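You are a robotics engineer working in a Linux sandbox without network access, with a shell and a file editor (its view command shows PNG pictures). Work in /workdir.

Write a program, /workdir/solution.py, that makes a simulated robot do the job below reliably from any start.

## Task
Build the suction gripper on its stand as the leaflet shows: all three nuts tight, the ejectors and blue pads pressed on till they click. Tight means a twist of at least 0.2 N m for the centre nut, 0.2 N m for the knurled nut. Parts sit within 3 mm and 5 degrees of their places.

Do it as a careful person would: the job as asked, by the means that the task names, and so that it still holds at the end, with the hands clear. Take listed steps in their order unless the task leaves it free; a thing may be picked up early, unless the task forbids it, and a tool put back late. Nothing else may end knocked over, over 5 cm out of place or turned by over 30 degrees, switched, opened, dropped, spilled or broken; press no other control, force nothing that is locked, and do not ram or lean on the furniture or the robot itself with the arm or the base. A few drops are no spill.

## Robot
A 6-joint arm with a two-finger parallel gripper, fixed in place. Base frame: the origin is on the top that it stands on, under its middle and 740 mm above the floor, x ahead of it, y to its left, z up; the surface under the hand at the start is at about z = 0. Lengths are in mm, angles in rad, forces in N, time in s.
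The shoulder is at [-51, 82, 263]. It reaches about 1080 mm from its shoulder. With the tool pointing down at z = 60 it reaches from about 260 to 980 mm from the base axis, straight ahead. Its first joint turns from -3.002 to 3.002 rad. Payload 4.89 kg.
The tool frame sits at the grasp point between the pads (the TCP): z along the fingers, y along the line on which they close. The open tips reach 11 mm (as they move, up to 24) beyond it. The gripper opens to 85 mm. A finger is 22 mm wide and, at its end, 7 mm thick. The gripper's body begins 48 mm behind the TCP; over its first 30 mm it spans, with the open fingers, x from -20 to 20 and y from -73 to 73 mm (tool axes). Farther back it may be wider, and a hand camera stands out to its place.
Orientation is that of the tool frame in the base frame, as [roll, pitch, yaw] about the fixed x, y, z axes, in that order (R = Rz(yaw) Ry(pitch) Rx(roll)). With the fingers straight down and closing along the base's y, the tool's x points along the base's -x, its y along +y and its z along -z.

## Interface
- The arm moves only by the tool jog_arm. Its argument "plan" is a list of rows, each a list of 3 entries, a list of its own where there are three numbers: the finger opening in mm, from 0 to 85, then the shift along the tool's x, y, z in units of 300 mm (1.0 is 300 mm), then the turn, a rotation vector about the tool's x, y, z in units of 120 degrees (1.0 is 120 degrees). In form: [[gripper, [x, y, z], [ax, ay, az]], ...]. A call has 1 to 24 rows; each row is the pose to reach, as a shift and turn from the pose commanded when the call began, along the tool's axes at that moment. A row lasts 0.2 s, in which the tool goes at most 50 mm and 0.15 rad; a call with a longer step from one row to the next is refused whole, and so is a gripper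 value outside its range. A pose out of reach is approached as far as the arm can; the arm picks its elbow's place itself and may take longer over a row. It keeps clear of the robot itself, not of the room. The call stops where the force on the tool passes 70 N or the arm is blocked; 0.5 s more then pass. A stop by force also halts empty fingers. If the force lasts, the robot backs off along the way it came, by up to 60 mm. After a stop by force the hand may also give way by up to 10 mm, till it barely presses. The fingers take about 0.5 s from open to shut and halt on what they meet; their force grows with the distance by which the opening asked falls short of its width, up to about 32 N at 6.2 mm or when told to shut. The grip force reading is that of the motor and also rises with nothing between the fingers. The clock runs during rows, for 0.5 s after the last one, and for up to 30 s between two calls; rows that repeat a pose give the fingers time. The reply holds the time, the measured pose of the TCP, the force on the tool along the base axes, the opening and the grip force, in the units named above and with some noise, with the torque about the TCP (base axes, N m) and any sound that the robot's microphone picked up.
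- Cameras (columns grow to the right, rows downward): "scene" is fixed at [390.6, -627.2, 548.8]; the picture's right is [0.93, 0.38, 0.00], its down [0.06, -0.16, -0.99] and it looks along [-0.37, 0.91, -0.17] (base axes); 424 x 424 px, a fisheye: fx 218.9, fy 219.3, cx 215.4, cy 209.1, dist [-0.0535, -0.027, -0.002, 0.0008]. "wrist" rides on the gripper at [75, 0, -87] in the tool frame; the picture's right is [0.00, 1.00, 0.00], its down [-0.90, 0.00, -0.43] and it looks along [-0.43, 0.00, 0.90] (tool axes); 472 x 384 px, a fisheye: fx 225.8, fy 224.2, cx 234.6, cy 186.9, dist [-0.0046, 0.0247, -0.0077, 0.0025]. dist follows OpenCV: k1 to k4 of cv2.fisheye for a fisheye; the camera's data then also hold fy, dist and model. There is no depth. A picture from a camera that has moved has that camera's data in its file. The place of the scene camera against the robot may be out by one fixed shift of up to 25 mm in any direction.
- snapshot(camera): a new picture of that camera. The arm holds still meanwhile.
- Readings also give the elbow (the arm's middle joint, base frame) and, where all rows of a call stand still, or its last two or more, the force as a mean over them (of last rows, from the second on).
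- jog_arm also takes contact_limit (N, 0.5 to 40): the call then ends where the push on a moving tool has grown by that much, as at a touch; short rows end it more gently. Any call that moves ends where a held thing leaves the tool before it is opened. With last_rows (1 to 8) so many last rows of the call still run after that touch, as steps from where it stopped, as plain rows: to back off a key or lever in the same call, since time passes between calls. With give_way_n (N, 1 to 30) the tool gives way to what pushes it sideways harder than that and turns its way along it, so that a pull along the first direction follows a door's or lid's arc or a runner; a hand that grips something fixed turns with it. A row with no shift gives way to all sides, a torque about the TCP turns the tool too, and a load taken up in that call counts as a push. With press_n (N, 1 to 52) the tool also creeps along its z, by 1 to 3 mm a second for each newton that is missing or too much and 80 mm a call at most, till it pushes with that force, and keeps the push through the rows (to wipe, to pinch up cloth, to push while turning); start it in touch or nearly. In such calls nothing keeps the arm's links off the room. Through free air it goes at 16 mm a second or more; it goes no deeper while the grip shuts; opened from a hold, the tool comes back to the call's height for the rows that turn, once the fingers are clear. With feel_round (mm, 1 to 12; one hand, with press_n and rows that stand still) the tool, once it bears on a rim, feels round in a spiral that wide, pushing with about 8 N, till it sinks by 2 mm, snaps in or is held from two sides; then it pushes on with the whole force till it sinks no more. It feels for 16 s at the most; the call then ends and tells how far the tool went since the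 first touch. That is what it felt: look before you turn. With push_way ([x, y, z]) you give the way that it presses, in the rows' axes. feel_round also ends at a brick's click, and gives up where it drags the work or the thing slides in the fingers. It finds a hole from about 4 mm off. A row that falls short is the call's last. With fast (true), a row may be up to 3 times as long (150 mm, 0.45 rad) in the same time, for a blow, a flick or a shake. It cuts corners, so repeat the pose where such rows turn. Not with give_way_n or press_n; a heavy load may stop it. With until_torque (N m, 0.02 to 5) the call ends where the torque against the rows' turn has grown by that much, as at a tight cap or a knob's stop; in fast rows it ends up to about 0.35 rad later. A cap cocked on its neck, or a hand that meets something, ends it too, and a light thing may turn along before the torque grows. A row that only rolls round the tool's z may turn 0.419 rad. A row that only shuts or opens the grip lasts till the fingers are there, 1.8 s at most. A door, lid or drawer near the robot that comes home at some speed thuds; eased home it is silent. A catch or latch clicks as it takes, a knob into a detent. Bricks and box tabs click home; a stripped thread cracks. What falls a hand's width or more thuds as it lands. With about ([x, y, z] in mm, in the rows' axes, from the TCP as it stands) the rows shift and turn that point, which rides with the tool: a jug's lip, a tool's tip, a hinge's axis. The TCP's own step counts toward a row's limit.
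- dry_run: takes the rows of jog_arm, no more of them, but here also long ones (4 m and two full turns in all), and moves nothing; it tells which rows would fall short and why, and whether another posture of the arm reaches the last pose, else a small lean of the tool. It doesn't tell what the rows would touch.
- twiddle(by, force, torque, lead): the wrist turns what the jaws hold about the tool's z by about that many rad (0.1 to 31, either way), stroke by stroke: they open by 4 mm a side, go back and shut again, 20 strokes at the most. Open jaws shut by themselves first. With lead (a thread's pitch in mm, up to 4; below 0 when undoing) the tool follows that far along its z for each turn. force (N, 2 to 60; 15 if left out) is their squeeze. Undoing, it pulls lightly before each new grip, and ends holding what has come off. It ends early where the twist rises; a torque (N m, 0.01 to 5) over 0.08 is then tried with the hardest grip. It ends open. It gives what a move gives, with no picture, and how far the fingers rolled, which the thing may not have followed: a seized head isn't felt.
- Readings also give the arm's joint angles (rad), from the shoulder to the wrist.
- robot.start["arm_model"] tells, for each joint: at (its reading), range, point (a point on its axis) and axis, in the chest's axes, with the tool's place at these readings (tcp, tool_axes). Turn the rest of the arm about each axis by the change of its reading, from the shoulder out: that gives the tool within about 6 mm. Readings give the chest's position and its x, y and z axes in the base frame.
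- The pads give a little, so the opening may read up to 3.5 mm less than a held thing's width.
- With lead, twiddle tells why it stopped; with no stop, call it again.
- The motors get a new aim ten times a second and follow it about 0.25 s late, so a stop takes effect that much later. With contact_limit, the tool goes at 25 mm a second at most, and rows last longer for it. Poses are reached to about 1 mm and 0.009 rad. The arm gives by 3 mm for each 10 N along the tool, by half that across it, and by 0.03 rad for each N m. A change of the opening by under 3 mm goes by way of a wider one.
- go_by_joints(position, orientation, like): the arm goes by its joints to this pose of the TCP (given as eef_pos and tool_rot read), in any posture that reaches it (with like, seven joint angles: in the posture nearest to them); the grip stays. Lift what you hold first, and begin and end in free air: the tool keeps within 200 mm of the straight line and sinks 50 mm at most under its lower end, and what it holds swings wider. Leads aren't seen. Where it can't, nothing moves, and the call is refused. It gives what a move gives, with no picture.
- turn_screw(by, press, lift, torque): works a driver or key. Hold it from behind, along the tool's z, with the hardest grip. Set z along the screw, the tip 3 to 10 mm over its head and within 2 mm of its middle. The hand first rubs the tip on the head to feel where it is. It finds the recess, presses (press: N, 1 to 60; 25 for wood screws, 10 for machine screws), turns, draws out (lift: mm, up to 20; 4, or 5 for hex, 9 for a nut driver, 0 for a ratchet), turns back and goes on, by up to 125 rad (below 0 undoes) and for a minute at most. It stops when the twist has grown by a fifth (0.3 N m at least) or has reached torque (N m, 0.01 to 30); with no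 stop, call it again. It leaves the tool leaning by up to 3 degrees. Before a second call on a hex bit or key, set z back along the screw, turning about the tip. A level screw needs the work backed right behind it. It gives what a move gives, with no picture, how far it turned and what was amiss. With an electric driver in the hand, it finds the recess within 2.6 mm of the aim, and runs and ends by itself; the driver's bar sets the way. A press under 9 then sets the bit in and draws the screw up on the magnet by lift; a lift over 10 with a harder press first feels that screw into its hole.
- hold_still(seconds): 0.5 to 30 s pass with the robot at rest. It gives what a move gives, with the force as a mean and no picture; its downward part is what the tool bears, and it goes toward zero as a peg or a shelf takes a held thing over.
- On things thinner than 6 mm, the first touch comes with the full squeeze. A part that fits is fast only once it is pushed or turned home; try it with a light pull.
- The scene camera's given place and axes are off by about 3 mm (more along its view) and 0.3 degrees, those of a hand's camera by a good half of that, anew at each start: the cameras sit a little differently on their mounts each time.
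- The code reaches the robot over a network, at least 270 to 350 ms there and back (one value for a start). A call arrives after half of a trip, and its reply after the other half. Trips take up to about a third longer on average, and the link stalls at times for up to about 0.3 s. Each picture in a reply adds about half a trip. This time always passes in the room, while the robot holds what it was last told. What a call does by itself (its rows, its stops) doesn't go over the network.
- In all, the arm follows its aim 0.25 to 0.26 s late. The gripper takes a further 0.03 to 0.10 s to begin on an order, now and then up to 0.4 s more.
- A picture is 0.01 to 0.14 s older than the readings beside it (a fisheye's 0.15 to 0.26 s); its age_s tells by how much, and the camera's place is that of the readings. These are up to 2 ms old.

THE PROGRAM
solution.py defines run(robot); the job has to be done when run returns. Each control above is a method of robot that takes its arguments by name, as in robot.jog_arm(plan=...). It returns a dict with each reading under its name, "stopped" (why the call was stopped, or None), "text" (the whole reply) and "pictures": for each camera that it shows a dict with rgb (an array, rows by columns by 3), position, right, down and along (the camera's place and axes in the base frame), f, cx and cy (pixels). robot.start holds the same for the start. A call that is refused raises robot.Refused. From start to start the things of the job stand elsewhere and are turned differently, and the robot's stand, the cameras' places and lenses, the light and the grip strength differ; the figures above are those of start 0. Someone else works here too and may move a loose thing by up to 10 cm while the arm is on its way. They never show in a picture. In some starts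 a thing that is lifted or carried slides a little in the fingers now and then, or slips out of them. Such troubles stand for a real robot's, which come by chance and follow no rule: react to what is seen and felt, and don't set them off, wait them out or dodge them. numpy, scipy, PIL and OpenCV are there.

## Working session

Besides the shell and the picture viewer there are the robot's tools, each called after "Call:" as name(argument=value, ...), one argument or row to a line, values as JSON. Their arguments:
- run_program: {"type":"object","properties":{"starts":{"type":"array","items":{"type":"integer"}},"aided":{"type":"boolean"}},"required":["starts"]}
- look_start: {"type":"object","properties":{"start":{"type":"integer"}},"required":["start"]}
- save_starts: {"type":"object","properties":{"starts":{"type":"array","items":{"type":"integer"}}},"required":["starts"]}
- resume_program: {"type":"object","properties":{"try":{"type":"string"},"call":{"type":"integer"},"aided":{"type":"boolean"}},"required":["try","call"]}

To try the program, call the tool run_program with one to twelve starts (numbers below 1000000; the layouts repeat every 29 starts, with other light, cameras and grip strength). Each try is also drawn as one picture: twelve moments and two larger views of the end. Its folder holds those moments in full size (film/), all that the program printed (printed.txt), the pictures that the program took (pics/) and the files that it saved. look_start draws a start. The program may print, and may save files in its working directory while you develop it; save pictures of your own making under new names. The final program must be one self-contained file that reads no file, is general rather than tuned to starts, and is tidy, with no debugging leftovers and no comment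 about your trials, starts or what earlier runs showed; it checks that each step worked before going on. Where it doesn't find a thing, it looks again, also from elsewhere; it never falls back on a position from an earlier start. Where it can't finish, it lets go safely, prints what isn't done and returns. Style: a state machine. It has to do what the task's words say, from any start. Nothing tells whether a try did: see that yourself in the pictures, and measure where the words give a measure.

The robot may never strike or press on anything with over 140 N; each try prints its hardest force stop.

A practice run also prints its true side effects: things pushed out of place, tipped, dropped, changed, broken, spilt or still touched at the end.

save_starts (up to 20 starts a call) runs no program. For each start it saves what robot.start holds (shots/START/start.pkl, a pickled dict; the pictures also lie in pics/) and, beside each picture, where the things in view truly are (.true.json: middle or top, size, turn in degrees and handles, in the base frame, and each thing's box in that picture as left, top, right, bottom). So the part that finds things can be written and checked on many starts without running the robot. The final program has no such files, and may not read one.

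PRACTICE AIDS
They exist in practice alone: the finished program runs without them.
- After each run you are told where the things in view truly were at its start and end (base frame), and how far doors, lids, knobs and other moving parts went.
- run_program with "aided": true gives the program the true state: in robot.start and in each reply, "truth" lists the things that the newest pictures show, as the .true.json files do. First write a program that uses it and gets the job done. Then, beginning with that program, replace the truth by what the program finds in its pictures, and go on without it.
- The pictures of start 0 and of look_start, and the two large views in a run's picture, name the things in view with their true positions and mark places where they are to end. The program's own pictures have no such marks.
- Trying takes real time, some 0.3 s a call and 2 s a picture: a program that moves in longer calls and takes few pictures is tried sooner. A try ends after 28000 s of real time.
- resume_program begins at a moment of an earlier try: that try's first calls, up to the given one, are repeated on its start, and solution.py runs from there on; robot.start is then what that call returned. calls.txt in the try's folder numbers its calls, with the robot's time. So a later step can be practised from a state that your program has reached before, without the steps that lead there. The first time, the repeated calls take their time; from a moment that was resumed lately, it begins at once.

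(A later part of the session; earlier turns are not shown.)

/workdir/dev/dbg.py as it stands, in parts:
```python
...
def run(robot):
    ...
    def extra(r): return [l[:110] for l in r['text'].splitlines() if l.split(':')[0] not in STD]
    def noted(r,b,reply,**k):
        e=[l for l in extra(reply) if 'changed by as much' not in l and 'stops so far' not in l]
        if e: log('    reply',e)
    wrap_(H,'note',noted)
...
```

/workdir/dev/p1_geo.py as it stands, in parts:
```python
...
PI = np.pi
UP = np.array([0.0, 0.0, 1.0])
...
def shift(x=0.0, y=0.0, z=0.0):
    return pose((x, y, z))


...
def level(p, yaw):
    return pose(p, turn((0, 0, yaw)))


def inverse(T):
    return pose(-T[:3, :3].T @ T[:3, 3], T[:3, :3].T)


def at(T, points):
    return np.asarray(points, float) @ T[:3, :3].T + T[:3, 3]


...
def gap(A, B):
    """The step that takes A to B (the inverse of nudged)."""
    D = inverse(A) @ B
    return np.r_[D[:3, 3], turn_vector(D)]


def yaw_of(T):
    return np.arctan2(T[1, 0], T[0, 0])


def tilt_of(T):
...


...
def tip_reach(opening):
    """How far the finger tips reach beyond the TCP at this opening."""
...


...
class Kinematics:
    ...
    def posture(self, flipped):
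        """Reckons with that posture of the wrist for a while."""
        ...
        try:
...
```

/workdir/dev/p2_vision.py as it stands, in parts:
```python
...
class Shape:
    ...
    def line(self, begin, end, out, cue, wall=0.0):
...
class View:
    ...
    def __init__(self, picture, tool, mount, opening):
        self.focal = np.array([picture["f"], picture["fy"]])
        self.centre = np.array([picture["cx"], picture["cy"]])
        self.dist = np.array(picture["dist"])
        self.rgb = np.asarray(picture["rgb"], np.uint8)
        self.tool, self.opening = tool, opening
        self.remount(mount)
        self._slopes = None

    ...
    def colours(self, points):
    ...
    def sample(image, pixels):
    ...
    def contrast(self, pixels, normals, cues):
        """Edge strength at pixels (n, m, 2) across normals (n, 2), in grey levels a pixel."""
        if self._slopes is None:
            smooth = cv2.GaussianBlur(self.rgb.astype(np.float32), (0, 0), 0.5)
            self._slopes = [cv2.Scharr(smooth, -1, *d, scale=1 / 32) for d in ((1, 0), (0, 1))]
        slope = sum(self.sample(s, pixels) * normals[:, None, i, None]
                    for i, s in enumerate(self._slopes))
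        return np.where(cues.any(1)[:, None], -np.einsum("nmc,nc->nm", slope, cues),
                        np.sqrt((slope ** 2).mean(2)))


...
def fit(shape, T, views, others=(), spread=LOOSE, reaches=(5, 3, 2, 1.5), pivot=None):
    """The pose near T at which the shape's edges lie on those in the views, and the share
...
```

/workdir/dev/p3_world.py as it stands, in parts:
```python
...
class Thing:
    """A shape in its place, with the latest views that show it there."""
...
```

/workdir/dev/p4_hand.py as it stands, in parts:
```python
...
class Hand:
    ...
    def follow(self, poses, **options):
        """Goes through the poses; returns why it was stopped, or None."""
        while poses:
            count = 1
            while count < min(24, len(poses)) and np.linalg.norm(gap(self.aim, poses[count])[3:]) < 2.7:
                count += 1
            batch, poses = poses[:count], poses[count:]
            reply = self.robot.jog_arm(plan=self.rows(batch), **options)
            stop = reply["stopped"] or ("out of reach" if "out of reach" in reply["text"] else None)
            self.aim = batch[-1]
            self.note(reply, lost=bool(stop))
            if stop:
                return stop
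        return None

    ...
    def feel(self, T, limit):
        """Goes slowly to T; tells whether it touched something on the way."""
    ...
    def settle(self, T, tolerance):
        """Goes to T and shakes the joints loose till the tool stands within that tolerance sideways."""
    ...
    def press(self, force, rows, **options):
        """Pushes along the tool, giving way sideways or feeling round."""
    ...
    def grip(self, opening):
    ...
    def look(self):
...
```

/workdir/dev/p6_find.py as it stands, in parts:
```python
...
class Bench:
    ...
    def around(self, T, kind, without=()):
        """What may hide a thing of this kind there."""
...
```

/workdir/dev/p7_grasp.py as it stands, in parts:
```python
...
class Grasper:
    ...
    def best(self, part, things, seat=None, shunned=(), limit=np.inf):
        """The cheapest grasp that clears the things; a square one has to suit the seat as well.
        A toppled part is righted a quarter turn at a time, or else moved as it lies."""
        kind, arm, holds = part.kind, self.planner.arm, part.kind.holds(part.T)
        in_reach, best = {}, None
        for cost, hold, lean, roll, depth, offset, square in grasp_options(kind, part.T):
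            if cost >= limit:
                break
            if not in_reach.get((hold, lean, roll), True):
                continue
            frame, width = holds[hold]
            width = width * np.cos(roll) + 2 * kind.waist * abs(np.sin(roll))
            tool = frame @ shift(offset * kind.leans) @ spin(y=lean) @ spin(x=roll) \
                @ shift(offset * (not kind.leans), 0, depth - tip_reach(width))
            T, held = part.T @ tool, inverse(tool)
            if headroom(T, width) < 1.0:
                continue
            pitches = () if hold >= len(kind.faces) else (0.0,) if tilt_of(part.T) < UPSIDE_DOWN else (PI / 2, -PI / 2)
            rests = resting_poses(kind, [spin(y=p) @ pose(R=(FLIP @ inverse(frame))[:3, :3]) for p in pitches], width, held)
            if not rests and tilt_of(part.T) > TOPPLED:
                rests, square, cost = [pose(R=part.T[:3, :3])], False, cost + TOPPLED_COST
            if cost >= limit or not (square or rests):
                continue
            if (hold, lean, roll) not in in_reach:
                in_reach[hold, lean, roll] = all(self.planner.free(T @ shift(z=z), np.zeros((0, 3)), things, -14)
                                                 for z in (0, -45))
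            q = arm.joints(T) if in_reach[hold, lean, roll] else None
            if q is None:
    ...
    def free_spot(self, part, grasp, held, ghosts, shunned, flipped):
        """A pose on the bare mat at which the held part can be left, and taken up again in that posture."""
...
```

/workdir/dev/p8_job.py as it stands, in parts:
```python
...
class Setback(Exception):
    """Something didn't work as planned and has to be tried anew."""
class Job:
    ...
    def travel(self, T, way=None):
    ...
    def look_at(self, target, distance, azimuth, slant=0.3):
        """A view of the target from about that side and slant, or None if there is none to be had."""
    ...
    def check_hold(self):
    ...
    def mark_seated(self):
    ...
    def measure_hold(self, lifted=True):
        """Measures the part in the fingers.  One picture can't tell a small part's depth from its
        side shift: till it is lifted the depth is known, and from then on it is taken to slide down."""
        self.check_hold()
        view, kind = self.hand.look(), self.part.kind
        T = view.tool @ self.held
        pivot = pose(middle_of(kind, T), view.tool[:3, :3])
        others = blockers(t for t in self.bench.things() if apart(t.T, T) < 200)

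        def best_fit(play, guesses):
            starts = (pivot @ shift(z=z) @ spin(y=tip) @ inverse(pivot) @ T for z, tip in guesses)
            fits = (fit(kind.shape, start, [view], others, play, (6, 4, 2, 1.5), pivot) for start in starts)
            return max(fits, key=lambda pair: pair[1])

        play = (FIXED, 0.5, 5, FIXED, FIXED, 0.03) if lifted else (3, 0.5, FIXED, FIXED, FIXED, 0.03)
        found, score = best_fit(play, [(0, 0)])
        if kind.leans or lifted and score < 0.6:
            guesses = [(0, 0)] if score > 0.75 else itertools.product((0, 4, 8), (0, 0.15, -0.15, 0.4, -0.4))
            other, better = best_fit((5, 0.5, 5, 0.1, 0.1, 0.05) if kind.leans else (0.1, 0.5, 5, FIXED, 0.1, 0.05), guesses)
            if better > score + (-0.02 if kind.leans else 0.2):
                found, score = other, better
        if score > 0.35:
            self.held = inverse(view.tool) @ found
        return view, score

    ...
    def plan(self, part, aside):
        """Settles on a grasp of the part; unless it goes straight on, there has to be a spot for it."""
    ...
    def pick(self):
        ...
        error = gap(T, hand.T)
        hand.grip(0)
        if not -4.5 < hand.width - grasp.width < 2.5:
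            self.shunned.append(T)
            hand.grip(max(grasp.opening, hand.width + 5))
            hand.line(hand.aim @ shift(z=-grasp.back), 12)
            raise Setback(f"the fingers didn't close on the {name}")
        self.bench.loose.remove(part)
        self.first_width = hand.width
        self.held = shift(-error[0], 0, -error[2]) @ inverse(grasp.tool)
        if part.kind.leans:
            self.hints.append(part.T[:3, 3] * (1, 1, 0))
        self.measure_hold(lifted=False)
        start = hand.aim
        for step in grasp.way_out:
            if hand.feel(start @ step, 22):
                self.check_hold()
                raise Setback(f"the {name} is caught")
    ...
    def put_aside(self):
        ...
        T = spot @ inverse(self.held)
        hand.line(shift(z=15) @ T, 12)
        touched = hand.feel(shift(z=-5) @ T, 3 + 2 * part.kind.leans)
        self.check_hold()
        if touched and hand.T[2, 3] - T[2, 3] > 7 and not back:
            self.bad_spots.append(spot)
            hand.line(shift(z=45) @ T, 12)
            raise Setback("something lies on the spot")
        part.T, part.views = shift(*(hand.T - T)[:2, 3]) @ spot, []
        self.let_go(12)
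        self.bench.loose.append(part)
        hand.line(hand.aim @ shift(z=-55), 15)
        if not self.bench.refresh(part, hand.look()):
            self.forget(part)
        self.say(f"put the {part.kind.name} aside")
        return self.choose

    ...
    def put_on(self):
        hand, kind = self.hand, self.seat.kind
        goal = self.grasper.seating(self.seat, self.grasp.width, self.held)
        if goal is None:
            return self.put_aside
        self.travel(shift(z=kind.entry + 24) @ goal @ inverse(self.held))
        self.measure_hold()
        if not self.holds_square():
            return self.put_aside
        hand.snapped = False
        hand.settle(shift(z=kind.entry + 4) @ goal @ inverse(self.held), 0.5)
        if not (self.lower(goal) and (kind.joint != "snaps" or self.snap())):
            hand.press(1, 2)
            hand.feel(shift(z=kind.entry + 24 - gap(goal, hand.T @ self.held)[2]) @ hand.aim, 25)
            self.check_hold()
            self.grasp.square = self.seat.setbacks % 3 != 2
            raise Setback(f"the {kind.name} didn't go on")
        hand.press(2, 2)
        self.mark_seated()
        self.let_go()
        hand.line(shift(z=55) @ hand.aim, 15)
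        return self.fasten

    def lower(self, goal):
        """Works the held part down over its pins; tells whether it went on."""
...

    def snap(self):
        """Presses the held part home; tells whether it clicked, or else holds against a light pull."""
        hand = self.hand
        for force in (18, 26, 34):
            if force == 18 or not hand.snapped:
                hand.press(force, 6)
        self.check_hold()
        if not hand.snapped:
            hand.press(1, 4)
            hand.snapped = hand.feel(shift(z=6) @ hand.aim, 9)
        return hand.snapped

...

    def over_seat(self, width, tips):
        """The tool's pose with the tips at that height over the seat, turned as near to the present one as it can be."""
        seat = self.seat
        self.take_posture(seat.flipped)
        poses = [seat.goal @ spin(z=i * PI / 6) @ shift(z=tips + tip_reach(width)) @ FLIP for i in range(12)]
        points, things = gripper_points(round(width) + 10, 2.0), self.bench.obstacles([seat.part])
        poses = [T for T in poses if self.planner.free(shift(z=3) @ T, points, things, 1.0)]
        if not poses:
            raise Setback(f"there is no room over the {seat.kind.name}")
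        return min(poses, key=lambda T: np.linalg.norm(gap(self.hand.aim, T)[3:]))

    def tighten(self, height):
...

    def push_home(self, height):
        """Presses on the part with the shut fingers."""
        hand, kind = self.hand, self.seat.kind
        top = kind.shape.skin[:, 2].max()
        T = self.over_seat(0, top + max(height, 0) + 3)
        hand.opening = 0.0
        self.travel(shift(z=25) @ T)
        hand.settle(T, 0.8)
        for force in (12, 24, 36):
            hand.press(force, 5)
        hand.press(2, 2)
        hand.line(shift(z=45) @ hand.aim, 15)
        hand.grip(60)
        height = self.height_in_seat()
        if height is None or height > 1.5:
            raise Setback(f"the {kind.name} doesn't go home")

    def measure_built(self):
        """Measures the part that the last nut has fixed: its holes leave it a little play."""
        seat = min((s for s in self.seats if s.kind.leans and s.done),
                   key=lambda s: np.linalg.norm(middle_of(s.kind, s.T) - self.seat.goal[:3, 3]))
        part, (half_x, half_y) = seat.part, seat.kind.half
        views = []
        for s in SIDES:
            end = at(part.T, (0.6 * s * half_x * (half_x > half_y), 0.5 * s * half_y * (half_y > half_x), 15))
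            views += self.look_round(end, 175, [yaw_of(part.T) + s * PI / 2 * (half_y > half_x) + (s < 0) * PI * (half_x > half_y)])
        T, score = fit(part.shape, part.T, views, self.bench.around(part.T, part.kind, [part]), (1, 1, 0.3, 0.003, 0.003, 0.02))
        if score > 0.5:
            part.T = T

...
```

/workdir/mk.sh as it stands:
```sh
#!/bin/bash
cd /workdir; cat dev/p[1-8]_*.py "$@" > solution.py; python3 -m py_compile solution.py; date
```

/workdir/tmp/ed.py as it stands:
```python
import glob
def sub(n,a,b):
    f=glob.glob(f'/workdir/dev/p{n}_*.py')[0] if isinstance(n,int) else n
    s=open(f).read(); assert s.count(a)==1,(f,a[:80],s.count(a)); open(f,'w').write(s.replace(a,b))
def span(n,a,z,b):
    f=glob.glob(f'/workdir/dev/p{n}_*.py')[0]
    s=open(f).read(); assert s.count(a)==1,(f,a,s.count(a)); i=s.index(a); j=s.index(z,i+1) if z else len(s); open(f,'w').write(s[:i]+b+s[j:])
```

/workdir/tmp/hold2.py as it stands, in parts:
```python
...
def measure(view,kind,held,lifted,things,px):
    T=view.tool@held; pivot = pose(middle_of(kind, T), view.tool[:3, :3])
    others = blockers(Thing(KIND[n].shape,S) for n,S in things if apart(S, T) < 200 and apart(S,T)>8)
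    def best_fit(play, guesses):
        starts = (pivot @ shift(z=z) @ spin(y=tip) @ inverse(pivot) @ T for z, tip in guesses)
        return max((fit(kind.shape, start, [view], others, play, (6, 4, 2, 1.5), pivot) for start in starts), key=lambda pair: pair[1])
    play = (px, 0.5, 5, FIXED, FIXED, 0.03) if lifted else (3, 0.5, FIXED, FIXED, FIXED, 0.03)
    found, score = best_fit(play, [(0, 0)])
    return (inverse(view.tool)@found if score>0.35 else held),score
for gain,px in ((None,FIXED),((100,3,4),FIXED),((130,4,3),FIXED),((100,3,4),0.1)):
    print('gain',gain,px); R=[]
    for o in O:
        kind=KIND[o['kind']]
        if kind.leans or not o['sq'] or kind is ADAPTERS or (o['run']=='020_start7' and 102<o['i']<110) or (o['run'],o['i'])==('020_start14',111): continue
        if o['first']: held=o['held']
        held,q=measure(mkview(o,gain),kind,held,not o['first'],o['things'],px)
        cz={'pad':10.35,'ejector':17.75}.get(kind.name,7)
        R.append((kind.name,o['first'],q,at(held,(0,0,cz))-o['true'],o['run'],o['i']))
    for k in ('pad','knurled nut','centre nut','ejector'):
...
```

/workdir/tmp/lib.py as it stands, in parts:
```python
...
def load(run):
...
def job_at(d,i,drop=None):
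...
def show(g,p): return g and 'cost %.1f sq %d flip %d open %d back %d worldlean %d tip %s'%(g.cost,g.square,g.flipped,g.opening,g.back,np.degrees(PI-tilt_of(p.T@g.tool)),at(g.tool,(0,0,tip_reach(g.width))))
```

```bash
cd /workdir && python3 - <<'E'
exec(open('/workdir/tmp/ed.py').read())
sub(2,'''        self.tool, self.opening = tool, opening
''','''        self.tool, self.opening, self.gain = tool, opening, 1.0
''')
sub(2,'''        slope = sum(self.sample(s, pixels) * normals[:, None, i, None]
                    for i, s in enumerate(self._slopes))''','''        slope = self.gain * sum(self.sample(s, pixels) * normals[:, None, i, None] for i, s in enumerate(self._slopes))''')
span(8,'''        found, score = best_fit(play, [(0, 0)])
''','''        if score > 0.35:''','''        found, score = best_fit(play, [(0, 0)])
        if score < 0.55 and view.colours(pivot[:3, 3]).max() < 70:
            view.gain = 2.5
            found, score = best_fit(play, [(0, 0)])
        if kind.leans or lifted and score < 0.6:
            guesses = [(0, 0)] if score > 0.75 else itertools.product((0, 4, 8), (0, 0.15, -0.15, 0.4, -0.4))
            other, better = best_fit((5, 0.5, 5, 0.1, 0.1, 0.05) if kind.leans else (0.1, 0.5, 5, FIXED, 0.1, 0.05), guesses)
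            slid = np.linalg.norm(gap(T, other) / (5, 5, 4, 0.12, 0.12, 0.12)) > 1
            if better > score - 0.02 if kind.leans else slid and better > score + 0.2:
                found, score = other, better
''')
sub(8,'''        self.first_width = hand.width
''','''        self.first_width, hand.snapped = hand.width, False
''')
sub(8,'''        part.T, part.views = shift(*(hand.T - T)[:2, 3]) @ spot, []
''','''        if part.kind.leans and not back:
            spot = level(spot[:3, 3] * (1, 1, 0), yaw_of(spot))
        part.T, part.views = shift(*(hand.T - T)[:2, 3]) @ spot, []
''')
span(8,'''        hand.snapped = False
        hand.settle(''','''        hand.press(2, 2)
        self.mark_seated()''','''        hand.settle(shift(z=kind.entry + 4) @ goal @ inverse(self.held), 0.5)
        if not self.lower(goal):
            hand.press(1, 2)
            hand.feel(shift(z=kind.entry + 24 - gap(goal, hand.T @ self.held)[2]) @ hand.aim, 25)
            self.check_hold()
            self.grasp.square = self.seat.setbacks % 3 != 2
            raise Setback(f"the {kind.name} didn't go on")
        if kind.joint == "snaps":
            self.snap(goal)
''')
span(8,'''    def snap(self):''','''    def over_seat(''','''    def snap(self, goal):
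        """Presses the held part till it clicks, or till the fingers slide on it."""
        hand = self.hand
        for force, rows, options in ((18, 6, {}), (10, 2, {"feel_round": 3}), (22, 5, {}), (28, 4, {}), (34, 4, {})):
            if not hand.snapped and gap(goal, hand.T @ self.held)[2] > -3.5:
                hand.press(force, rows, **options)
        self.check_hold()

    def fasten(self):
        """Checks the part in its seat, and tightens it or presses it home till it is fast."""
        seat, kind = self.seat, self.seat.kind
        height = self.height_in_seat()
        if height is None:
            self.hints.insert(0, self.unseat().T[:3, 3] * (1, 1, 0))
            raise Setback(f"the {kind.name} isn't in its seat")
        if kind.joint == "screws":
            self.tighten(height)
            self.measure_built()
        elif not (height < 2.0 if kind.joint == "rests" else self.hand.snapped or self.push_home()):
            self.bench.loose.append(Thing(kind.shape, self.unseat().T @ shift(z=max(height, 2.0)), kind))
            raise Setback(f"the {kind.name} doesn't go home")
        seat.done, self.shunned = True, []
        self.say(f"the {kind.name} is on")
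        return self.choose

    def unseat(self):
        part, self.seat.part = self.seat.part, None
        self.bench.built.remove(part)
        return part

    def height_in_seat(self):
        """How high the part stands over its seat, or None if it isn't on its pins."""
        seat, kind = self.seat, self.seat.kind
        others, pivot = self.bench.around(seat.goal, kind, [seat.part]), seat.goal
        for attempt in range(3):
            view = self.hand.look() if attempt == 0 else \\
                self.look_at(at(seat.goal, 15 * UP), 200, yaw_of(seat.goal) + (attempt - 1.5) * PI, 0.6)
            play = (0.6, 0.6, 6, 0.06, 0.06, 0.02) if attempt else (0.4, 0.4, 6, 0.003, 0.003, 0.02)
            if view is not None:
                T, score = max((fit(kind.shape, seat.goal @ shift(z=z), [view], others, play, (4, 2, 1.5), pivot)
                                for z in np.arange(0, min(kind.entry, 20) + 1, 4)), key=lambda pair: pair[1])
                off = gap(seat.goal, T)
                if score > 0.45 and np.linalg.norm(off[:2]) < 2.5:
                    return off[2]
        return None

''')
span(8,'''    def push_home(self, height):''','''    def measure_built(''','''    def push_home(self):
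        """Presses on the part with the shut fingers; tells whether it clicked or was felt to be home."""
        hand, kind = self.hand, self.seat.kind
        top = kind.shape.solid.high[2]
        T = self.over_seat(0, top + kind.entry + 2)
        hand.opening = 0.0
        self.travel(shift(z=25) @ T)
        hand.settle(T, 0.8)
        for force in (10, 20, 28, 36):
            if not hand.snapped:
                hand.press(force, 6)
        height = gap(self.seat.goal, hand.T)[2] - tip_reach(0) - top
        hand.press(2, 2)
        hand.line(shift(z=45) @ hand.aim, 15)
        hand.grip(60)
        return hand.snapped or abs(height) < 1.5

''')
sub(7,'''            if not rests and tilt_of(part.T) > TOPPLED:''','''            if not rests and (tilt_of(part.T) > TOPPLED or kind.leans and not square):''')
sub(7,'''        A toppled part is righted a quarter turn at a time, or else moved as it lies."""''','''        A toppled part is righted a quarter turn at a time; what can't be righted is moved as it lies."""''')
sub(4,'''            stop = reply["stopped"] or ("out of reach" if "out of reach" in reply["text"] else None)''','''            stop = reply["stopped"] or next((words for words in ("out of reach", "leant on something") if words in reply["text"]), None)''')
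E
cat > tmp/t1.py <<'E'
exec(open('/workdir/tmp/lib.py').read())
d=load('022_start19'); V=d['V']; J=job_at(d,44); J.seat=J.seats[4]
p=min([t for t in J.bench.loose if t.kind is PLATES],key=lambda t:t.T[1,3]); t=time.process_time()
print(J.plan(p,False),show(J.grasp,p),time.process_time()-t)
with J.arm.posture(J.grasp.flipped): print(J.free_spot(p,J.grasp,inverse(J.grasp.tool)))
E
OMP_NUM_THREADS=1 python3 tmp/t1.py | cut -c1-600 | head -50; (OMP_NUM_THREADS=1 timeout 3000 python3 tmp/gp.py > tmp/gp.out 2>&1 &)
```

```text
True cost 12.3 sq 0 flip 1 open 68 back 48 worldlean 10 tip [ 0.5  20.4   1.58] 3.0102574670000006
[[  -0.84    0.48   -0.25  353.71]
 [  -0.47   -0.87   -0.13 -173.14]
 [  -0.29    0.01    0.96    8.48]
 [   0.      0.      0.      1.  ]]
```

```bash
cd /workdir && python3 - <<'E'
exec(open('/workdir/tmp/ed.py').read())
sub('dev/dbg.py',"""        e=[l for l in extra(reply) if 'changed by as much' not in l and 'stops so far' not in l]
""","""        e=[l for l in extra(reply) if 'changed by as much' not in l and 'stops so far' not in l and 'hardest press' not in l]
        if 'leant' in reply.get('text',''): print(f"{H.reply['time_s']:.0f}",'LEANT',e[0])
""")
E
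./mk.sh dev/dbg.py
```

```text
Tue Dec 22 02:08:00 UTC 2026
```

Call:
run_program(
  starts=[15,16,18,19,20,21,22,24,25,26,28,32],
  aided=true,
)

```text
start 15: the program ran to its end; ended at 1523 s after 600 calls; force stops 0; side effects: none; picture: runs/026_start15/film.png
truly, at the start (base frame, mm): flange adapter middle [479.0, -21.0, 10.0], turned -159.0 degrees; cross beam middle [645.0, 113.0, 33.0], turned 39.0 degrees; pad plate middle [484.0, 147.0, 27.0], turned -50.0 degrees; pad plate middle [420.0, -130.0, 21.0], turned -51.0 degrees; centre nut middle [426.0, 55.0, 7.0], turned 11.0 degrees; knurled nut middle [404.0, 120.0, 7.0], turned -136.0 degrees; knurled nut middle [428.0, 277.0, 7.0], turned -138.0 degrees; vacuum ejector middle [606.0, 398.0, 18.0], turned -110.0 degrees; vacuum ejector middle [648.0, 600.0, 18.0], turned -177.0 degrees; suction pad middle [657.0, 255.0, 10.0], turned -3.0 degrees; suction pad middle [721.0, 310.0, 10.0], turned -108.0 degrees; suction pad middle [634.0, 298.0, 10.0], turned 48.0 degrees; suction pad middle [645.0, 360.0, 10.0], turned -12.0 degrees; suction pad middle [921.0, 489.0, 10.0], turned -84.0 degrees; suction pad middle [572.0, 263.0, 20.0], turned 25.0 degrees; suction pad middle [623.0, 465.0, 10.0], turned -171.0 degrees
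truly, at the end (base frame, mm): flange adapter middle [548.0, 230.0, 60.0], turned -135.0 degrees; cross beam middle [548.0, 230.0, 87.0], turned 45.0 degrees; pad plate middle [634.0, 316.0, 103.0], turned 45.0 degrees; pad plate middle [461.0, 144.0, 103.0], turned -135.0 degrees; centre nut middle [548.0, 230.0, 89.0], turned 6.0 degrees; knurled nut middle [461.0, 144.0, 97.0], turned 170.0 degrees; knurled nut middle [634.0, 316.0, 97.0], turned -170.0 degrees; vacuum ejector middle [502.0, 185.0, 100.0], turned -134.0 degrees; vacuum ejector middle [593.0, 275.0, 100.0], turned -135.0 degrees; suction pad middle [437.0, 192.0, 126.0], turned 56.0 degrees; suction pad middle [658.0, 268.0, 126.0], turned -167.0 degrees; suction pad middle [509.0, 120.0, 126.0], turned 50.0 degrees; suction pad middle [413.0, 168.0, 126.0], turned -11.0 degrees; suction pad middle [610.0, 364.0, 126.0], turned -120.0 degrees; suction pad middle [485.0, 96.0, 126.0], turned 90.0 degrees; suction pad middle [586.0, 340.0, 126.0], turned -169.0 degrees
the gripper is built

start 16: the program ran to its end; ended at 1438 s after 543 calls; force stops 0; side effects: none; picture: runs/026_start16/film.png
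truly, at the start (base frame, mm): flange adapter middle [353.0, 301.0, 10.0], turned 111.0 degrees; cross beam middle [621.0, 147.0, 31.0], turned 25.0 degrees; pad plate middle [325.0, -161.0, 21.0], turned 74.0 degrees; pad plate middle [361.0, 114.0, 21.0], turned -106.0 degrees; centre nut middle [467.0, -68.0, 7.0], turned 114.0 degrees; knurled nut middle [379.0, -42.0, 7.0], turned 161.0 degrees; knurled nut middle [265.0, -196.0, 7.0], turned -147.0 degrees; vacuum ejector middle [787.0, 312.0, 18.0], turned 89.0 degrees; vacuum ejector middle [520.0, 406.0, 18.0], turned -167.0 degrees; suction pad middle [830.0, 356.0, 10.0], turned 161.0 degrees; suction pad middle [815.0, 423.0, 10.0], turned -11.0 degrees; suction pad middle [444.0, 390.0, 10.0], turned 172.0 degrees; suction pad middle [714.0, 583.0, 10.0], turned 106.0 degrees; suction pad middle [537.0, 316.0, 10.0], turned 160.0 degrees; suction pad middle [747.0, 280.0, 10.0], turned 147.0 degrees; suction pad middle [500.0, 476.0, 10.0], turned 51.0 degrees
truly, at the end (base frame, mm): flange adapter middle [477.0, 230.0, 60.0], turned 44.0 degrees; cross beam middle [477.0, 229.0, 87.0], turned 45.0 degrees; pad plate middle [564.0, 316.0, 103.0], turned 45.0 degrees; pad plate middle [390.0, 144.0, 103.0], turned -135.0 degrees; centre nut middle [477.0, 230.0, 89.0], turned 115.0 degrees; knurled nut middle [391.0, 143.0, 97.0], turned 164.0 degrees; knurled nut middle [564.0, 315.0, 97.0], turned -61.0 degrees; vacuum ejector middle [523.0, 275.0, 100.0], turned 45.0 degrees; vacuum ejector middle [432.0, 184.0, 100.0], turned -135.0 degrees; suction pad middle [588.0, 268.0, 126.0], turned 160.0 degrees; suction pad middle [515.0, 340.0, 126.0], turned -9.0 degrees; suction pad middle [342.0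, 168.0, 126.0], turned 140.0 degrees; suction pad middle [612.0, 292.0, 126.0], turned 167.0 degrees; suction pad middle [539.0, 364.0, 126.0], turned -173.0 degrees; suction pad middle [414.0, 96.0, 126.0], turned 128.0 degrees; suction pad middle [438.0, 120.0, 126.0], turned 149.0 degrees
876 pick: the knurled nut slipped out of the fingers
the gripper is built

start 18: the program ran to its end; ended at 1357 s after 521 calls; force stops 0; side effects: none; picture: runs/026_start18/film.png
truly, at the start (base frame, mm): flange adapter middle [365.0, 381.0, 10.0], turned -170.0 degrees; cross beam middle [444.0, 500.0, 33.0], turned 90.0 degrees; pad plate middle [395.0, 245.0, 21.0], turned -50.0 degrees; pad plate middle [486.0, 24.0, 21.0], turned -4.0 degrees; centre nut middle [119.0, 376.0, 7.0], turned -145.0 degrees; knurled nut middle [441.0, -11.0, 7.0], turned -43.0 degrees; knurled nut middle [418.0, 57.0, 7.0], turned -21.0 degrees; vacuum ejector middle [381.0, 684.0, 18.0], turned 99.0 degrees; suction pad middle [408.0, 789.0, 10.0], turned 114.0 degrees; suction pad middle [320.0, 634.0, 10.0], turned 40.0 degrees; suction pad middle [171.0, 544.0, 10.0], turned -38.0 degrees; suction pad middle [277.0, 782.0, 18.0], turned -31.0 degrees; suction pad middle [191.0, 632.0, 10.0], turned -55.0 degrees; suction pad middle [272.0, 623.0, 10.0], turned -140.0 degrees
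truly, at the end (base frame, mm): flange adapter middle [274.0, 500.0, 60.0], turned -90.0 degrees; cross beam middle [274.0, 500.0, 87.0], turned 90.0 degrees; pad plate middle [274.0, 377.0, 103.0], turned -90.0 degrees; pad plate middle [274.0, 622.0, 103.0], turned 90.0 degrees; centre nut middle [274.0, 500.0, 89.0], turned -176.0 degrees; knurled nut middle [274.0, 622.0, 97.0], turned -1.0 degrees; knurled nut middle [274.0, 378.0, 97.0], turned 11.0 degrees; vacuum ejector middle [274.0, 436.0, 100.0], turned 91.0 degrees; vacuum ejector middle [274.0, 564.0, 100.0], turned 90.0 degrees; suction pad middle [223.0, 605.0, 126.0], turned 112.0 degrees; suction pad middle [325.0, 394.0, 126.0], turned 42.0 degrees; suction pad middle [223.0, 639.0, 126.0], turned -117.0 degrees; suction pad middle [325.0, 360.0, 126.0], turned -70.0 degrees; suction pad middle [325.0, 605.0, 126.0], turned -31.0 degrees; suction pad middle [223.0, 394.0, 126.0], turned -54.0 degrees; suction pad middle [325.0, 639.0, 126.0], turned -108.0 degrees
126 pick: the fingers didn't close on the pad
129 pick: the pad isn't where it was
the gripper is built

start 19: the program ran to its end; ended at 985 s after 361 calls; force stops 0; side effects: none; picture: runs/026_start19/film.png
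truly, at the start (base frame, mm): flange adapter middle [533.0, 8.0, 10.0], turned 28.0 degrees; cross beam middle [464.0, 196.0, 26.0], turned -99.0 degrees; pad plate middle [227.0, -170.0, 28.0], turned -55.0 degrees; pad plate middle [414.0, -75.0, 21.0], turned -145.0 degrees; centre nut middle [576.0, -55.0, 7.0], turned 173.0 degrees; knurled nut middle [371.0, 117.0, 7.0], turned 126.0 degrees; knurled nut middle [262.0, -196.0, 7.0], turned -96.0 degrees; vacuum ejector middle [768.0, 300.0, 18.0], turned -167.0 degrees; vacuum ejector middle [722.0, 253.0, 18.0], turned 93.0 degrees; suction pad middle [701.0, 156.0, 14.0], turned 28.0 degrees; suction pad middle [607.0, 323.0, 10.0], turned -94.0 degrees; suction pad middle [685.0, 568.0, 10.0], turned -123.0 degrees; suction pad middle [818.0, 611.0, 10.0], turned 137.0 degrees; suction pad middle [602.0, 111.0, 10.0], turned -38.0 degrees; suction pad middle [736.0, 420.0, 18.0], turned -70.0 degrees; suction pad middle [879.0, 631.0, 10.0], turned 39.0 degrees
truly, at the end (base frame, mm): flange adapter middle [548.0, 230.0, 60.0], turned 45.0 degrees; cross beam middle [547.0, 230.0, 87.0], turned -135.0 degrees; pad plate middle [218.0, -158.0, 25.0], turned 114.0 degrees; pad plate middle [461.0, 144.0, 103.0], turned -135.0 degrees; centre nut middle [548.0, 230.0, 89.0], turned 171.0 degrees; knurled nut middle [371.0, 117.0, 7.0], turned 126.0 degrees; knurled nut middle [262.0, -196.0, 7.0], turned -96.0 degrees; vacuum ejector middle [768.0, 300.0, 18.0], turned -167.0 degrees; vacuum ejector middle [722.0, 253.0, 18.0], turned 93.0 degrees; suction pad middle [701.0, 156.0, 14.0], turned 28.0 degrees; suction pad middle [544.0, 376.0, 10.0], turned -83.0 degrees; suction pad middle [685.0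, 568.0, 10.0], turned -123.0 degrees; suction pad middle [818.0, 611.0, 10.0], turned 137.0 degrees; suction pad middle [602.0, 111.0, 10.0], turned -38.0 degrees; suction pad middle [736.0, 420.0, 18.0], turned -70.0 degrees; suction pad middle [953.0, 394.0, 10.0], turned -152.0 degrees
540 pick: the fingers didn't close on the pad plate
551 pick: the pad plate isn't where it was
974 the pad plate is nowhere to be seen
not done: pad plate, knurled nut, knurled nut, ejector, ejector, pad, pad, pad, pad, pad, pad, pad, pad

start 20: the program ran to its end; ended at 1104 s after 422 calls; force stops 0; side effects: none; picture: runs/026_start20/film.png
truly, at the start (base frame, mm): flange adapter middle [421.0, -87.0, 10.0], turned 143.0 degrees; cross beam middle [597.0, 110.0, 33.0], turned 45.0 degrees; pad plate middle [274.0, -80.0, 28.0], turned -52.0 degrees; pad plate middle [398.0, 79.0, 30.0], turned -20.0 degrees; centre nut middle [534.0, 120.0, 7.0], turned 54.0 degrees; knurled nut middle [275.0, -123.0, 9.0], turned -58.0 degrees; vacuum ejector middle [649.0, 566.0, 18.0], turned -27.0 degrees; suction pad middle [664.0, 610.0, 10.0], turned 130.0 degrees; suction pad middle [588.0, 485.0, 10.0], turned -56.0 degrees; suction pad middle [594.0, 323.0, 10.0], turned -179.0 degrees; suction pad middle [770.0, 243.0, 10.0], turned 160.0 degrees; suction pad middle [514.0, 197.0, 20.0], turned 106.0 degrees; suction pad middle [859.0, 362.0, 10.0], turned 162.0 degrees; suction pad middle [380.0, 313.0, 10.0], turned -17.0 degrees; suction pad middle [472.0, 420.0, 10.0], turned 27.0 degrees; leaflet middle [334.0, 492.0, 133.0], turned 50.0 degrees
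truly, at the end (base frame, mm): flange adapter middle [477.0, 230.0, 60.0], turned -135.0 degrees; cross beam middle [477.0, 230.0, 87.0], turned 45.0 degrees; pad plate middle [264.0, -70.0, 28.0], turned 121.0 degrees; pad plate middle [390.0, 144.0, 103.0], turned -135.0 degrees; centre nut middle [477.0, 230.0, 89.0], turned 56.0 degrees; knurled nut middle [275.0, -128.0, 7.0], turned -62.0 degrees; knurled nut middle [405.0, 35.0, 7.0], turned -60.0 degrees; vacuum ejector middle [649.0, 566.0, 18.0], turned -27.0 degrees; vacuum ejector middle [826.0, 436.0, 18.0], turned 32.0 degrees; suction pad middle [664.0, 610.0, 10.0], turned 130.0 degrees; suction pad middle [588.0, 485.0, 10.0], turned -56.0 degrees; suction pad middle [449.0, 360.0, 10.0], turned -170.0 degrees; suction pad middle [770.0, 243.0, 10.0], turned 160.0 degrees; suction pad middle [514.0, 197.0, 20.0], turned 106.0 degrees; suction pad middle [859.0, 362.0, 10.0], turned 162.0 degrees; suction pad middle [380.0, 313.0, 10.0], turned -17.0 degrees
626 pick: the fingers didn't close on the pad plate
637 pick: the pad plate isn't where it was
1093 the pad plate is nowhere to be seen
not done: pad plate, knurled nut, knurled nut, ejector, ejector, pad, pad, pad, pad, pad, pad, pad, pad

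start 21: the program ran to its end; ended at 1528 s after 601 calls; force stops 1, the hardest at 70 N; side effects: none; picture: runs/026_start21/film.png
truly, at the start (base frame, mm): flange adapter middle [516.0, 75.0, 10.0], turned -89.0 degrees; cross beam middle [565.0, 6.0, 32.0], turned -136.0 degrees; pad plate middle [299.0, -133.0, 30.0], turned 73.0 degrees; pad plate middle [383.0, 35.0, 29.0], turned 62.0 degrees; centre nut middle [228.0, -181.0, 7.0], turned -139.0 degrees; knurled nut middle [403.0, -111.0, 7.0], turned 104.0 degrees; knurled nut middle [306.0, 162.0, 7.0], turned 136.0 degrees; vacuum ejector middle [741.0, 227.0, 18.0], turned 140.0 degrees; vacuum ejector middle [794.0, 287.0, 18.0], turned 3.0 degrees; suction pad middle [644.0, 213.0, 10.0], turned 14.0 degrees; suction pad middle [559.0, 335.0, 10.0], turned -128.0 degrees; suction pad middle [843.0, 231.0, 10.0], turned -167.0 degrees; suction pad middle [590.0, 229.0, 10.0], turned -123.0 degrees; suction pad middle [503.0, 399.0, 10.0], turned 53.0 degrees; suction pad middle [933.0, 482.0, 10.0], turned 14.0 degrees; suction pad middle [630.0, 475.0, 10.0], turned 152.0 degrees
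truly, at the end (base frame, mm): flange adapter middle [513.0, 194.0, 60.0], turned -135.0 degrees; cross beam middle [513.0, 194.0, 87.0], turned -135.0 degrees; pad plate middle [599.0, 280.0, 103.0], turned 45.0 degrees; pad plate middle [426.0, 108.0, 103.0], turned 45.0 degrees; centre nut middle [513.0, 194.0, 89.0], turned -80.0 degrees; knurled nut middle [600.0, 280.0, 97.0], turned 150.0 degrees; knurled nut middle [426.0, 108.0, 97.0], turned -134.0 degrees; vacuum ejector middle [468.0, 149.0, 100.0], turned -134.0 degrees; vacuum ejector middle [558.0, 239.0, 100.0], turned 46.0 degrees; suction pad middle [474.0, 84.0, 126.0], turned 14.0 degrees; suction pad middle [402.0, 156.0, 126.0], turned -127.0 degrees; suction pad middle [623.0, 232.0, 126.0], turned -167.0 degrees; suction pad middle [450.0, 60.0, 126.0], turned -123.0 degrees; suction pad middle [378.0, 132.0, 126.0], turned 24.0 degrees; suction pad middle [575.0, 328.0, 126.0], turned 15.0 degrees; suction pad middle [551.0, 304.0, 126.0], turned 154.0 degrees
the gripper is built

start 22: the program ran to its end; ended at 1448 s after 530 calls; force stops 1, the hardest at 70 N; side effects: none; picture: runs/026_start22/film.png
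truly, at the start (base frame, mm): flange adapter middle [362.0, 404.0, 10.0], turned 108.0 degrees; cross beam middle [480.0, 489.0, 29.0], turned -98.0 degrees; pad plate middle [445.0, 205.0, 30.0], turned 156.0 degrees; pad plate middle [186.0, 346.0, 21.0], turned 90.0 degrees; centre nut middle [155.0, 261.0, 7.0], turned 173.0 degrees; knurled nut middle [295.0, 388.0, 7.0], turned 174.0 degrees; knurled nut middle [477.0, 193.0, 8.0], turned 110.0 degrees; vacuum ejector middle [126.0, 576.0, 18.0], turned -175.0 degrees; vacuum ejector middle [410.0, 896.0, 18.0], turned -70.0 degrees; suction pad middle [458.0, 739.0, 10.0], turned -94.0 degrees; suction pad middle [143.0, 784.0, 10.0], turned -146.0 degrees; suction pad middle [402.0, 814.0, 10.0], turned -42.0 degrees; suction pad middle [226.0, 635.0, 10.0], turned 107.0 degrees; suction pad middle [123.0, 503.0, 10.0], turned -84.0 degrees; suction pad middle [417.0, 739.0, 10.0], turned -85.0 degrees
truly, at the end (base frame, mm): flange adapter middle [274.0, 500.0, 60.0], turned 89.0 degrees; cross beam middle [275.0, 500.0, 87.0], turned -90.0 degrees; pad plate middle [274.0, 622.0, 103.0], turned -90.0 degrees; pad plate middle [274.0, 378.0, 103.0], turned -90.0 degrees; centre nut middle [274.0, 500.0, 89.0], turned 140.0 degrees; knurled nut middle [274.0, 378.0, 97.0], turned 146.0 degrees; knurled nut middle [275.0, 622.0, 97.0], turned 145.0 degrees; vacuum ejector middle [275.0, 436.0, 100.0], turned -91.0 degrees; vacuum ejector middle [275.0, 564.0, 100.0], turned -90.0 degrees; suction pad middle [325.0, 605.0, 126.0], turned -93.0 degrees; suction pad middle [223.0, 395.0, 126.0], turned -147.0 degrees; suction pad middle [325.0, 639.0, 126.0], turned -44.0 degrees; suction pad middle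 [223.0, 361.0, 126.0], turned -163.0 degrees; suction pad middle [325.0, 361.0, 126.0], turned -113.0 degrees; suction pad middle [223.0, 605.0, 126.0], turned -29.0 degrees; suction pad middle [325.0, 395.0, 126.0], turned -56.0 degrees
630 pick: the fingers didn't close on the pad plate
641 pick: the pad plate isn't where it was
the gripper is built

start 24: the program ran to its end; ended at 1386 s after 532 calls; force stops 0; side effects: none; picture: runs/026_start24/film.png
truly, at the start (base frame, mm): flange adapter middle [340.0, 195.0, 10.0], turned 55.0 degrees; cross beam middle [739.0, 176.0, 32.0], turned 62.0 degrees; pad plate middle [325.0, -143.0, 21.0], turned 76.0 degrees; pad plate middle [451.0, 102.0, 21.0], turned 67.0 degrees; centre nut middle [179.0, -75.0, 7.0], turned -173.0 degrees; knurled nut middle [572.0, -43.0, 7.0], turned -62.0 degrees; knurled nut middle [474.0, -50.0, 7.0], turned -149.0 degrees; vacuum ejector middle [602.0, 560.0, 18.0], turned 8.0 degrees; vacuum ejector middle [646.0, 322.0, 18.0], turned -20.0 degrees; suction pad middle [574.0, 385.0, 10.0], turned 159.0 degrees; suction pad middle [551.0, 300.0, 20.0], turned 4.0 degrees; suction pad middle [868.0, 296.0, 10.0], turned 154.0 degrees; suction pad middle [761.0, 339.0, 10.0], turned -99.0 degrees; suction pad middle [388.0, 275.0, 10.0], turned 69.0 degrees; suction pad middle [550.0, 427.0, 10.0], turned 73.0 degrees; suction pad middle [840.0, 326.0, 10.0], turned 48.0 degrees
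truly, at the end (base frame, mm): flange adapter middle [548.0, 230.0, 60.0], turned 44.0 degrees; cross beam middle [548.0, 230.0, 87.0], turned 45.0 degrees; pad plate middle [461.0, 144.0, 103.0], turned 45.0 degrees; pad plate middle [634.0, 316.0, 103.0], turned 45.0 degrees; centre nut middle [548.0, 230.0, 89.0], turned -139.0 degrees; knurled nut middle [634.0, 316.0, 97.0], turned -65.0 degrees; knurled nut middle [461.0, 144.0, 97.0], turned -145.0 degrees; vacuum ejector middle [593.0, 275.0, 100.0], turned -134.0 degrees; vacuum ejector middle [503.0, 185.0, 100.0], turned 46.0 degrees; suction pad middle [509.0, 120.0, 126.0], turned 161.0 degrees; suction pad middle [413.0, 168.0, 126.0], turned -27.0 degrees; suction pad middle [610.0, 365.0, 126.0], turned -155.0 degrees; suction pad middle [682.0, 292.0, 126.0], turned 153.0 degrees; suction pad middle [658.0, 268.0, 126.0], turned -100.0 degrees; suction pad middle [485.0, 96.0, 126.0], turned 38.0 degrees; suction pad middle [437.0, 192.0, 126.0], turned 74.0 degrees
the gripper is built

start 25: the program ran to its end; ended at 3155 s after 1126 calls; force stops 0; side effects: none; picture: runs/026_start25/film.png
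truly, at the start (base frame, mm): flange adapter middle [435.0, 83.0, 10.0], turned -133.0 degrees; cross beam middle [597.0, 110.0, 33.0], turned 45.0 degrees; pad plate middle [246.0, 131.0, 31.0], turned -14.0 degrees; pad plate middle [347.0, -114.0, 21.0], turned -154.0 degrees; centre nut middle [468.0, -97.0, 7.0], turned -20.0 degrees; knurled nut middle [298.0, 151.0, 7.0], turned 62.0 degrees; vacuum ejector middle [846.0, 565.0, 18.0], turned 132.0 degrees; vacuum ejector middle [707.0, 277.0, 18.0], turned 128.0 degrees; suction pad middle [483.0, 382.0, 10.0], turned 95.0 degrees; suction pad middle [602.0, 431.0, 18.0], turned 153.0 degrees; suction pad middle [768.0, 382.0, 10.0], turned -98.0 degrees; suction pad middle [851.0, 418.0, 10.0], turned 143.0 degrees; suction pad middle [573.0, 368.0, 10.0], turned 179.0 degrees; suction pad middle [573.0, 293.0, 10.0], turned -22.0 degrees; suction pad middle [683.0, 417.0, 18.0], turned -169.0 degrees; suction pad middle [514.0, 441.0, 10.0], turned 160.0 degrees
truly, at the end (base frame, mm): flange adapter middle [477.0, 230.0, 60.0], turned -135.0 degrees; cross beam middle [477.0, 229.0, 87.0], turned 45.0 degrees; pad plate middle [390.0, 143.0, 103.0], turned -135.0 degrees; pad plate middle [563.0, 316.0, 103.0], turned -135.0 degrees; centre nut middle [477.0, 230.0, 89.0], turned -27.0 degrees; knurled nut middle [459.0, -20.0, 10.0], turned 117.0 degrees; knurled nut middle [391.0, 143.0, 97.0], turned -51.0 degrees; vacuum ejector middle [846.0, 565.0, 18.0], turned 132.0 degrees; vacuum ejector middle [707.0, 277.0, 18.0], turned 128.0 degrees; suction pad middle [602.0, 431.0, 18.0], turned 153.0 degrees; suction pad middle [768.0, 382.0, 10.0], turned -98.0 degrees; suction pad middle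 [851.0, 418.0, 10.0], turned 143.0 degrees; suction pad middle [556.0, 475.0, 10.0], turned 175.0 degrees; suction pad middle [428.0, 347.0, 10.0], turned -14.0 degrees; suction pad middle [683.0, 417.0, 18.0], turned -169.0 degrees; suction pad middle [514.0, 441.0, 10.0], turned 160.0 degrees
809 pick: the knurled nut can't be measured steadily
863 pick: the knurled nut can't be measured steadily
890 pick: the knurled nut can't be measured steadily
1010 pick: the knurled nut can't be measured steadily
1143 pick: the knurled nut can't be measured steadily
1216 pick: the knurled nut can't be measured steadily
1529 pick: the knurled nut can't be measured steadily
1617 pick: the knurled nut can't be measured steadily
1690 pick: the knurled nut can't be measured steadily
1716 pick: the knurled nut can't be measured steadily
2116 pick: the knurled nut can't be measured steadily
2350 put_aside: the knurled nut slipped out of the fingers
2416 put_aside: the spot isn't bare
2447 pick: the knurled nut can't be measured steadily
2562 pick: the knurled nut can't be measured steadily
2579 pick: the knurled nut can't be measured steadily
2636 put_aside: something lies on the spot
2769 pick: the knurled nut can't be measured steadily
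2794 pick: the knurled nut can't be measured steadily
2829 pick: the knurled nut can't be measured steadily
2978 pick: the knurled nut can't be measured steadily
2998 pick: the knurled nut can't be measured steadily
3091 pick: the knurled nut can't be measured steadily
3118 pick: the knurled nut can't be measured steadily
3147 pick: the knurled nut can't be measured steadily
not done: knurled nut, ejector, ejector, pad, pad, pad, pad, pad, pad, pad, pad

start 26: the program ran to its end; ended at 1595 s after 604 calls; force stops 0; side effects: none; picture: runs/026_start26/film.png
truly, at the start (base frame, mm): flange adapter middle [407.0, 37.0, 10.0], turned 99.0 degrees; cross beam middle [412.0, 458.0, 31.0], turned 98.0 degrees; pad plate middle [277.0, 334.0, 23.0], turned 58.0 degrees; pad plate middle [460.0, 207.0, 21.0], turned -81.0 degrees; centre nut middle [494.0, 294.0, 7.0], turned -171.0 degrees; knurled nut middle [388.0, 140.0, 7.0], turned 161.0 degrees; knurled nut middle [508.0, 358.0, 7.0], turned -55.0 degrees; vacuum ejector middle [453.0, 682.0, 18.0], turned 111.0 degrees; vacuum ejector middle [350.0, 663.0, 18.0], turned 143.0 degrees; suction pad middle [337.0, 801.0, 10.0], turned 16.0 degrees; suction pad middle [281.0, 642.0, 10.0], turned 20.0 degrees; suction pad middle [141.0, 898.0, 10.0], turned 28.0 degrees; suction pad middle [423.0, 845.0, 10.0], turned -149.0 degrees; suction pad middle [297.0, 538.0, 20.0], turned -47.0 degrees; suction pad middle [207.0, 764.0, 18.0], turned -68.0 degrees; suction pad middle [233.0, 624.0, 10.0], turned -58.0 degrees
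truly, at the end (base frame, mm): flange adapter middle [275.0, 499.0, 60.0], turned 90.0 degrees; cross beam middle [275.0, 499.0, 87.0], turned 90.0 degrees; pad plate middle [275.0, 621.0, 103.0], turned 90.0 degrees; pad plate middle [275.0, 377.0, 103.0], turned -90.0 degrees; centre nut middle [275.0, 500.0, 89.0], turned 178.0 degrees; knurled nut middle [275.0, 621.0, 97.0], turned -170.0 degrees; knurled nut middle [275.0, 377.0, 97.0], turned -83.0 degrees; vacuum ejector middle [275.0, 563.0, 100.0], turned 90.0 degrees; vacuum ejector middle [275.0, 435.0, 100.0], turned -89.0 degrees; suction pad middle [224.0, 394.0, 126.0], turned 65.0 degrees; suction pad middle [326.0, 604.0, 126.0], turned 75.0 degrees; suction pad middle [224.0, 360.0, 126.0], turned 19.0 degrees; suction pad middle [224.0, 604.0, 126.0], turned 28.0 degrees; suction pad middle [326.0, 638.0, 126.0], turned -119.0 degrees; suction pad middle [326.0, 361.0, 126.0], turned -48.0 degrees; suction pad middle [224.0, 638.0, 126.0], turned -68.0 degrees
the gripper is built

start 28: the program ran to its end; ended at 1768 s after 737 calls; force stops 0; side effects: none; picture: runs/026_start28/film.png
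truly, at the start (base frame, mm): flange adapter middle [581.0, 130.0, 10.0], turned 88.0 degrees; cross beam middle [634.0, 74.0, 33.0], turned 45.0 degrees; pad plate middle [468.0, -49.0, 21.0], turned -139.0 degrees; pad plate middle [318.0, -249.0, 21.0], turned 173.0 degrees; centre nut middle [443.0, -156.0, 7.0], turned -116.0 degrees; knurled nut middle [382.0, 89.0, 7.0], turned -164.0 degrees; knurled nut middle [448.0, 41.0, 7.0], turned -71.0 degrees; vacuum ejector middle [699.0, 61.0, 18.0], turned -178.0 degrees; vacuum ejector middle [646.0, 199.0, 18.0], turned 175.0 degrees; suction pad middle [630.0, 286.0, 10.0], turned -143.0 degrees; suction pad middle [511.0, 324.0, 10.0], turned 33.0 degrees; suction pad middle [682.0, 256.0, 10.0], turned -144.0 degrees; suction pad middle [714.0, 415.0, 18.0], turned -49.0 degrees; suction pad middle [634.0, 308.0, 10.0], turned 1.0 degrees; suction pad middle [706.0, 361.0, 18.0], turned -76.0 degrees; suction pad middle [829.0, 331.0, 10.0], turned -71.0 degrees
truly, at the end (base frame, mm): flange adapter middle [513.0, 194.0, 60.0], turned 45.0 degrees; cross beam middle [513.0, 194.0, 87.0], turned 45.0 degrees; pad plate middle [426.0, 108.0, 103.0], turned -135.0 degrees; pad plate middle [599.0, 280.0, 103.0], turned -135.0 degrees; centre nut middle [513.0, 194.0, 89.0], turned -83.0 degrees; knurled nut middle [426.0, 108.0, 97.0], turned -42.0 degrees; knurled nut middle [599.0, 280.0, 97.0], turned -71.0 degrees; vacuum ejector middle [468.0, 149.0, 100.0], turned -133.0 degrees; vacuum ejector middle [558.0, 239.0, 100.0], turned -135.0 degrees; suction pad middle [377.0, 132.0, 127.0], turned -144.0 degrees; suction pad middle [450.0, 60.0, 127.0], turned 33.0 degrees; suction pad middle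 [474.0, 84.0, 126.0], turned -176.0 degrees; suction pad middle [551.0, 304.0, 126.0], turned -48.0 degrees; suction pad middle [402.0, 156.0, 126.0], turned 31.0 degrees; suction pad middle [623.0, 232.0, 126.0], turned -75.0 degrees; suction pad middle [647.0, 256.0, 126.0], turned -70.0 degrees
386 put_aside: the pad slipped out of the fingers
747 put_on: the pad plate slipped out of the fingers
the gripper is built

start 32: the program ran to its end; ended at 1431 s after 547 calls; force stops 0; side effects: none; picture: runs/026_start32/film.png
truly, at the start (base frame, mm): flange adapter middle [458.0, 348.0, 10.0], turned 68.0 degrees; cross beam middle [317.0, 469.0, 26.0], turned -18.0 degrees; pad plate middle [316.0, 107.0, 31.0], turned 4.0 degrees; pad plate middle [224.0, 332.0, 32.0], turned 38.0 degrees; centre nut middle [331.0, 384.0, 7.0], turned 128.0 degrees; knurled nut middle [355.0, 249.0, 7.0], turned 50.0 degrees; knurled nut middle [398.0, 89.0, 7.0], turned 59.0 degrees; vacuum ejector middle [87.0, 866.0, 18.0], turned 133.0 degrees; vacuum ejector middle [439.0, 809.0, 18.0], turned 107.0 degrees; suction pad middle [388.0, 755.0, 10.0], turned 166.0 degrees; suction pad middle [172.0, 582.0, 10.0], turned 7.0 degrees; suction pad middle [240.0, 671.0, 10.0], turned -89.0 degrees; suction pad middle [430.0, 916.0, 10.0], turned -131.0 degrees; suction pad middle [317.0, 605.0, 20.0], turned 124.0 degrees; suction pad middle [284.0, 667.0, 10.0], turned 156.0 degrees
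truly, at the end (base frame, mm): flange adapter middle [274.0, 550.0, 60.0], turned 90.0 degrees; cross beam middle [275.0, 550.0, 87.0], turned 90.0 degrees; pad plate middle [274.0, 672.0, 103.0], turned -90.0 degrees; pad plate middle [274.0, 428.0, 103.0], turned -90.0 degrees; centre nut middle [274.0, 550.0, 89.0], turned 162.0 degrees; knurled nut middle [275.0, 428.0, 97.0], turned 56.0 degrees; knurled nut middle [274.0, 672.0, 97.0], turned 118.0 degrees; vacuum ejector middle [275.0, 614.0, 100.0], turned 90.0 degrees; vacuum ejector middle [275.0, 486.0, 100.0], turned 90.0 degrees; suction pad middle [325.0, 655.0, 126.0], turned 136.0 degrees; suction pad middle [325.0, 411.0, 126.0], turned -21.0 degrees; suction pad middle [223.0, 411.0, 126.0], turned -58.0 degrees; suction pad middle [325.0, 689.0, 126.0], turned 19.0 degrees; suction pad middle [223.0, 655.0, 126.0], turned 39.0 degrees; suction pad middle [223.0, 445.0, 126.0], turned -174.0 degrees; suction pad middle [223.0, 689.0, 126.0], turned -136.0 degrees
the gripper is built
```

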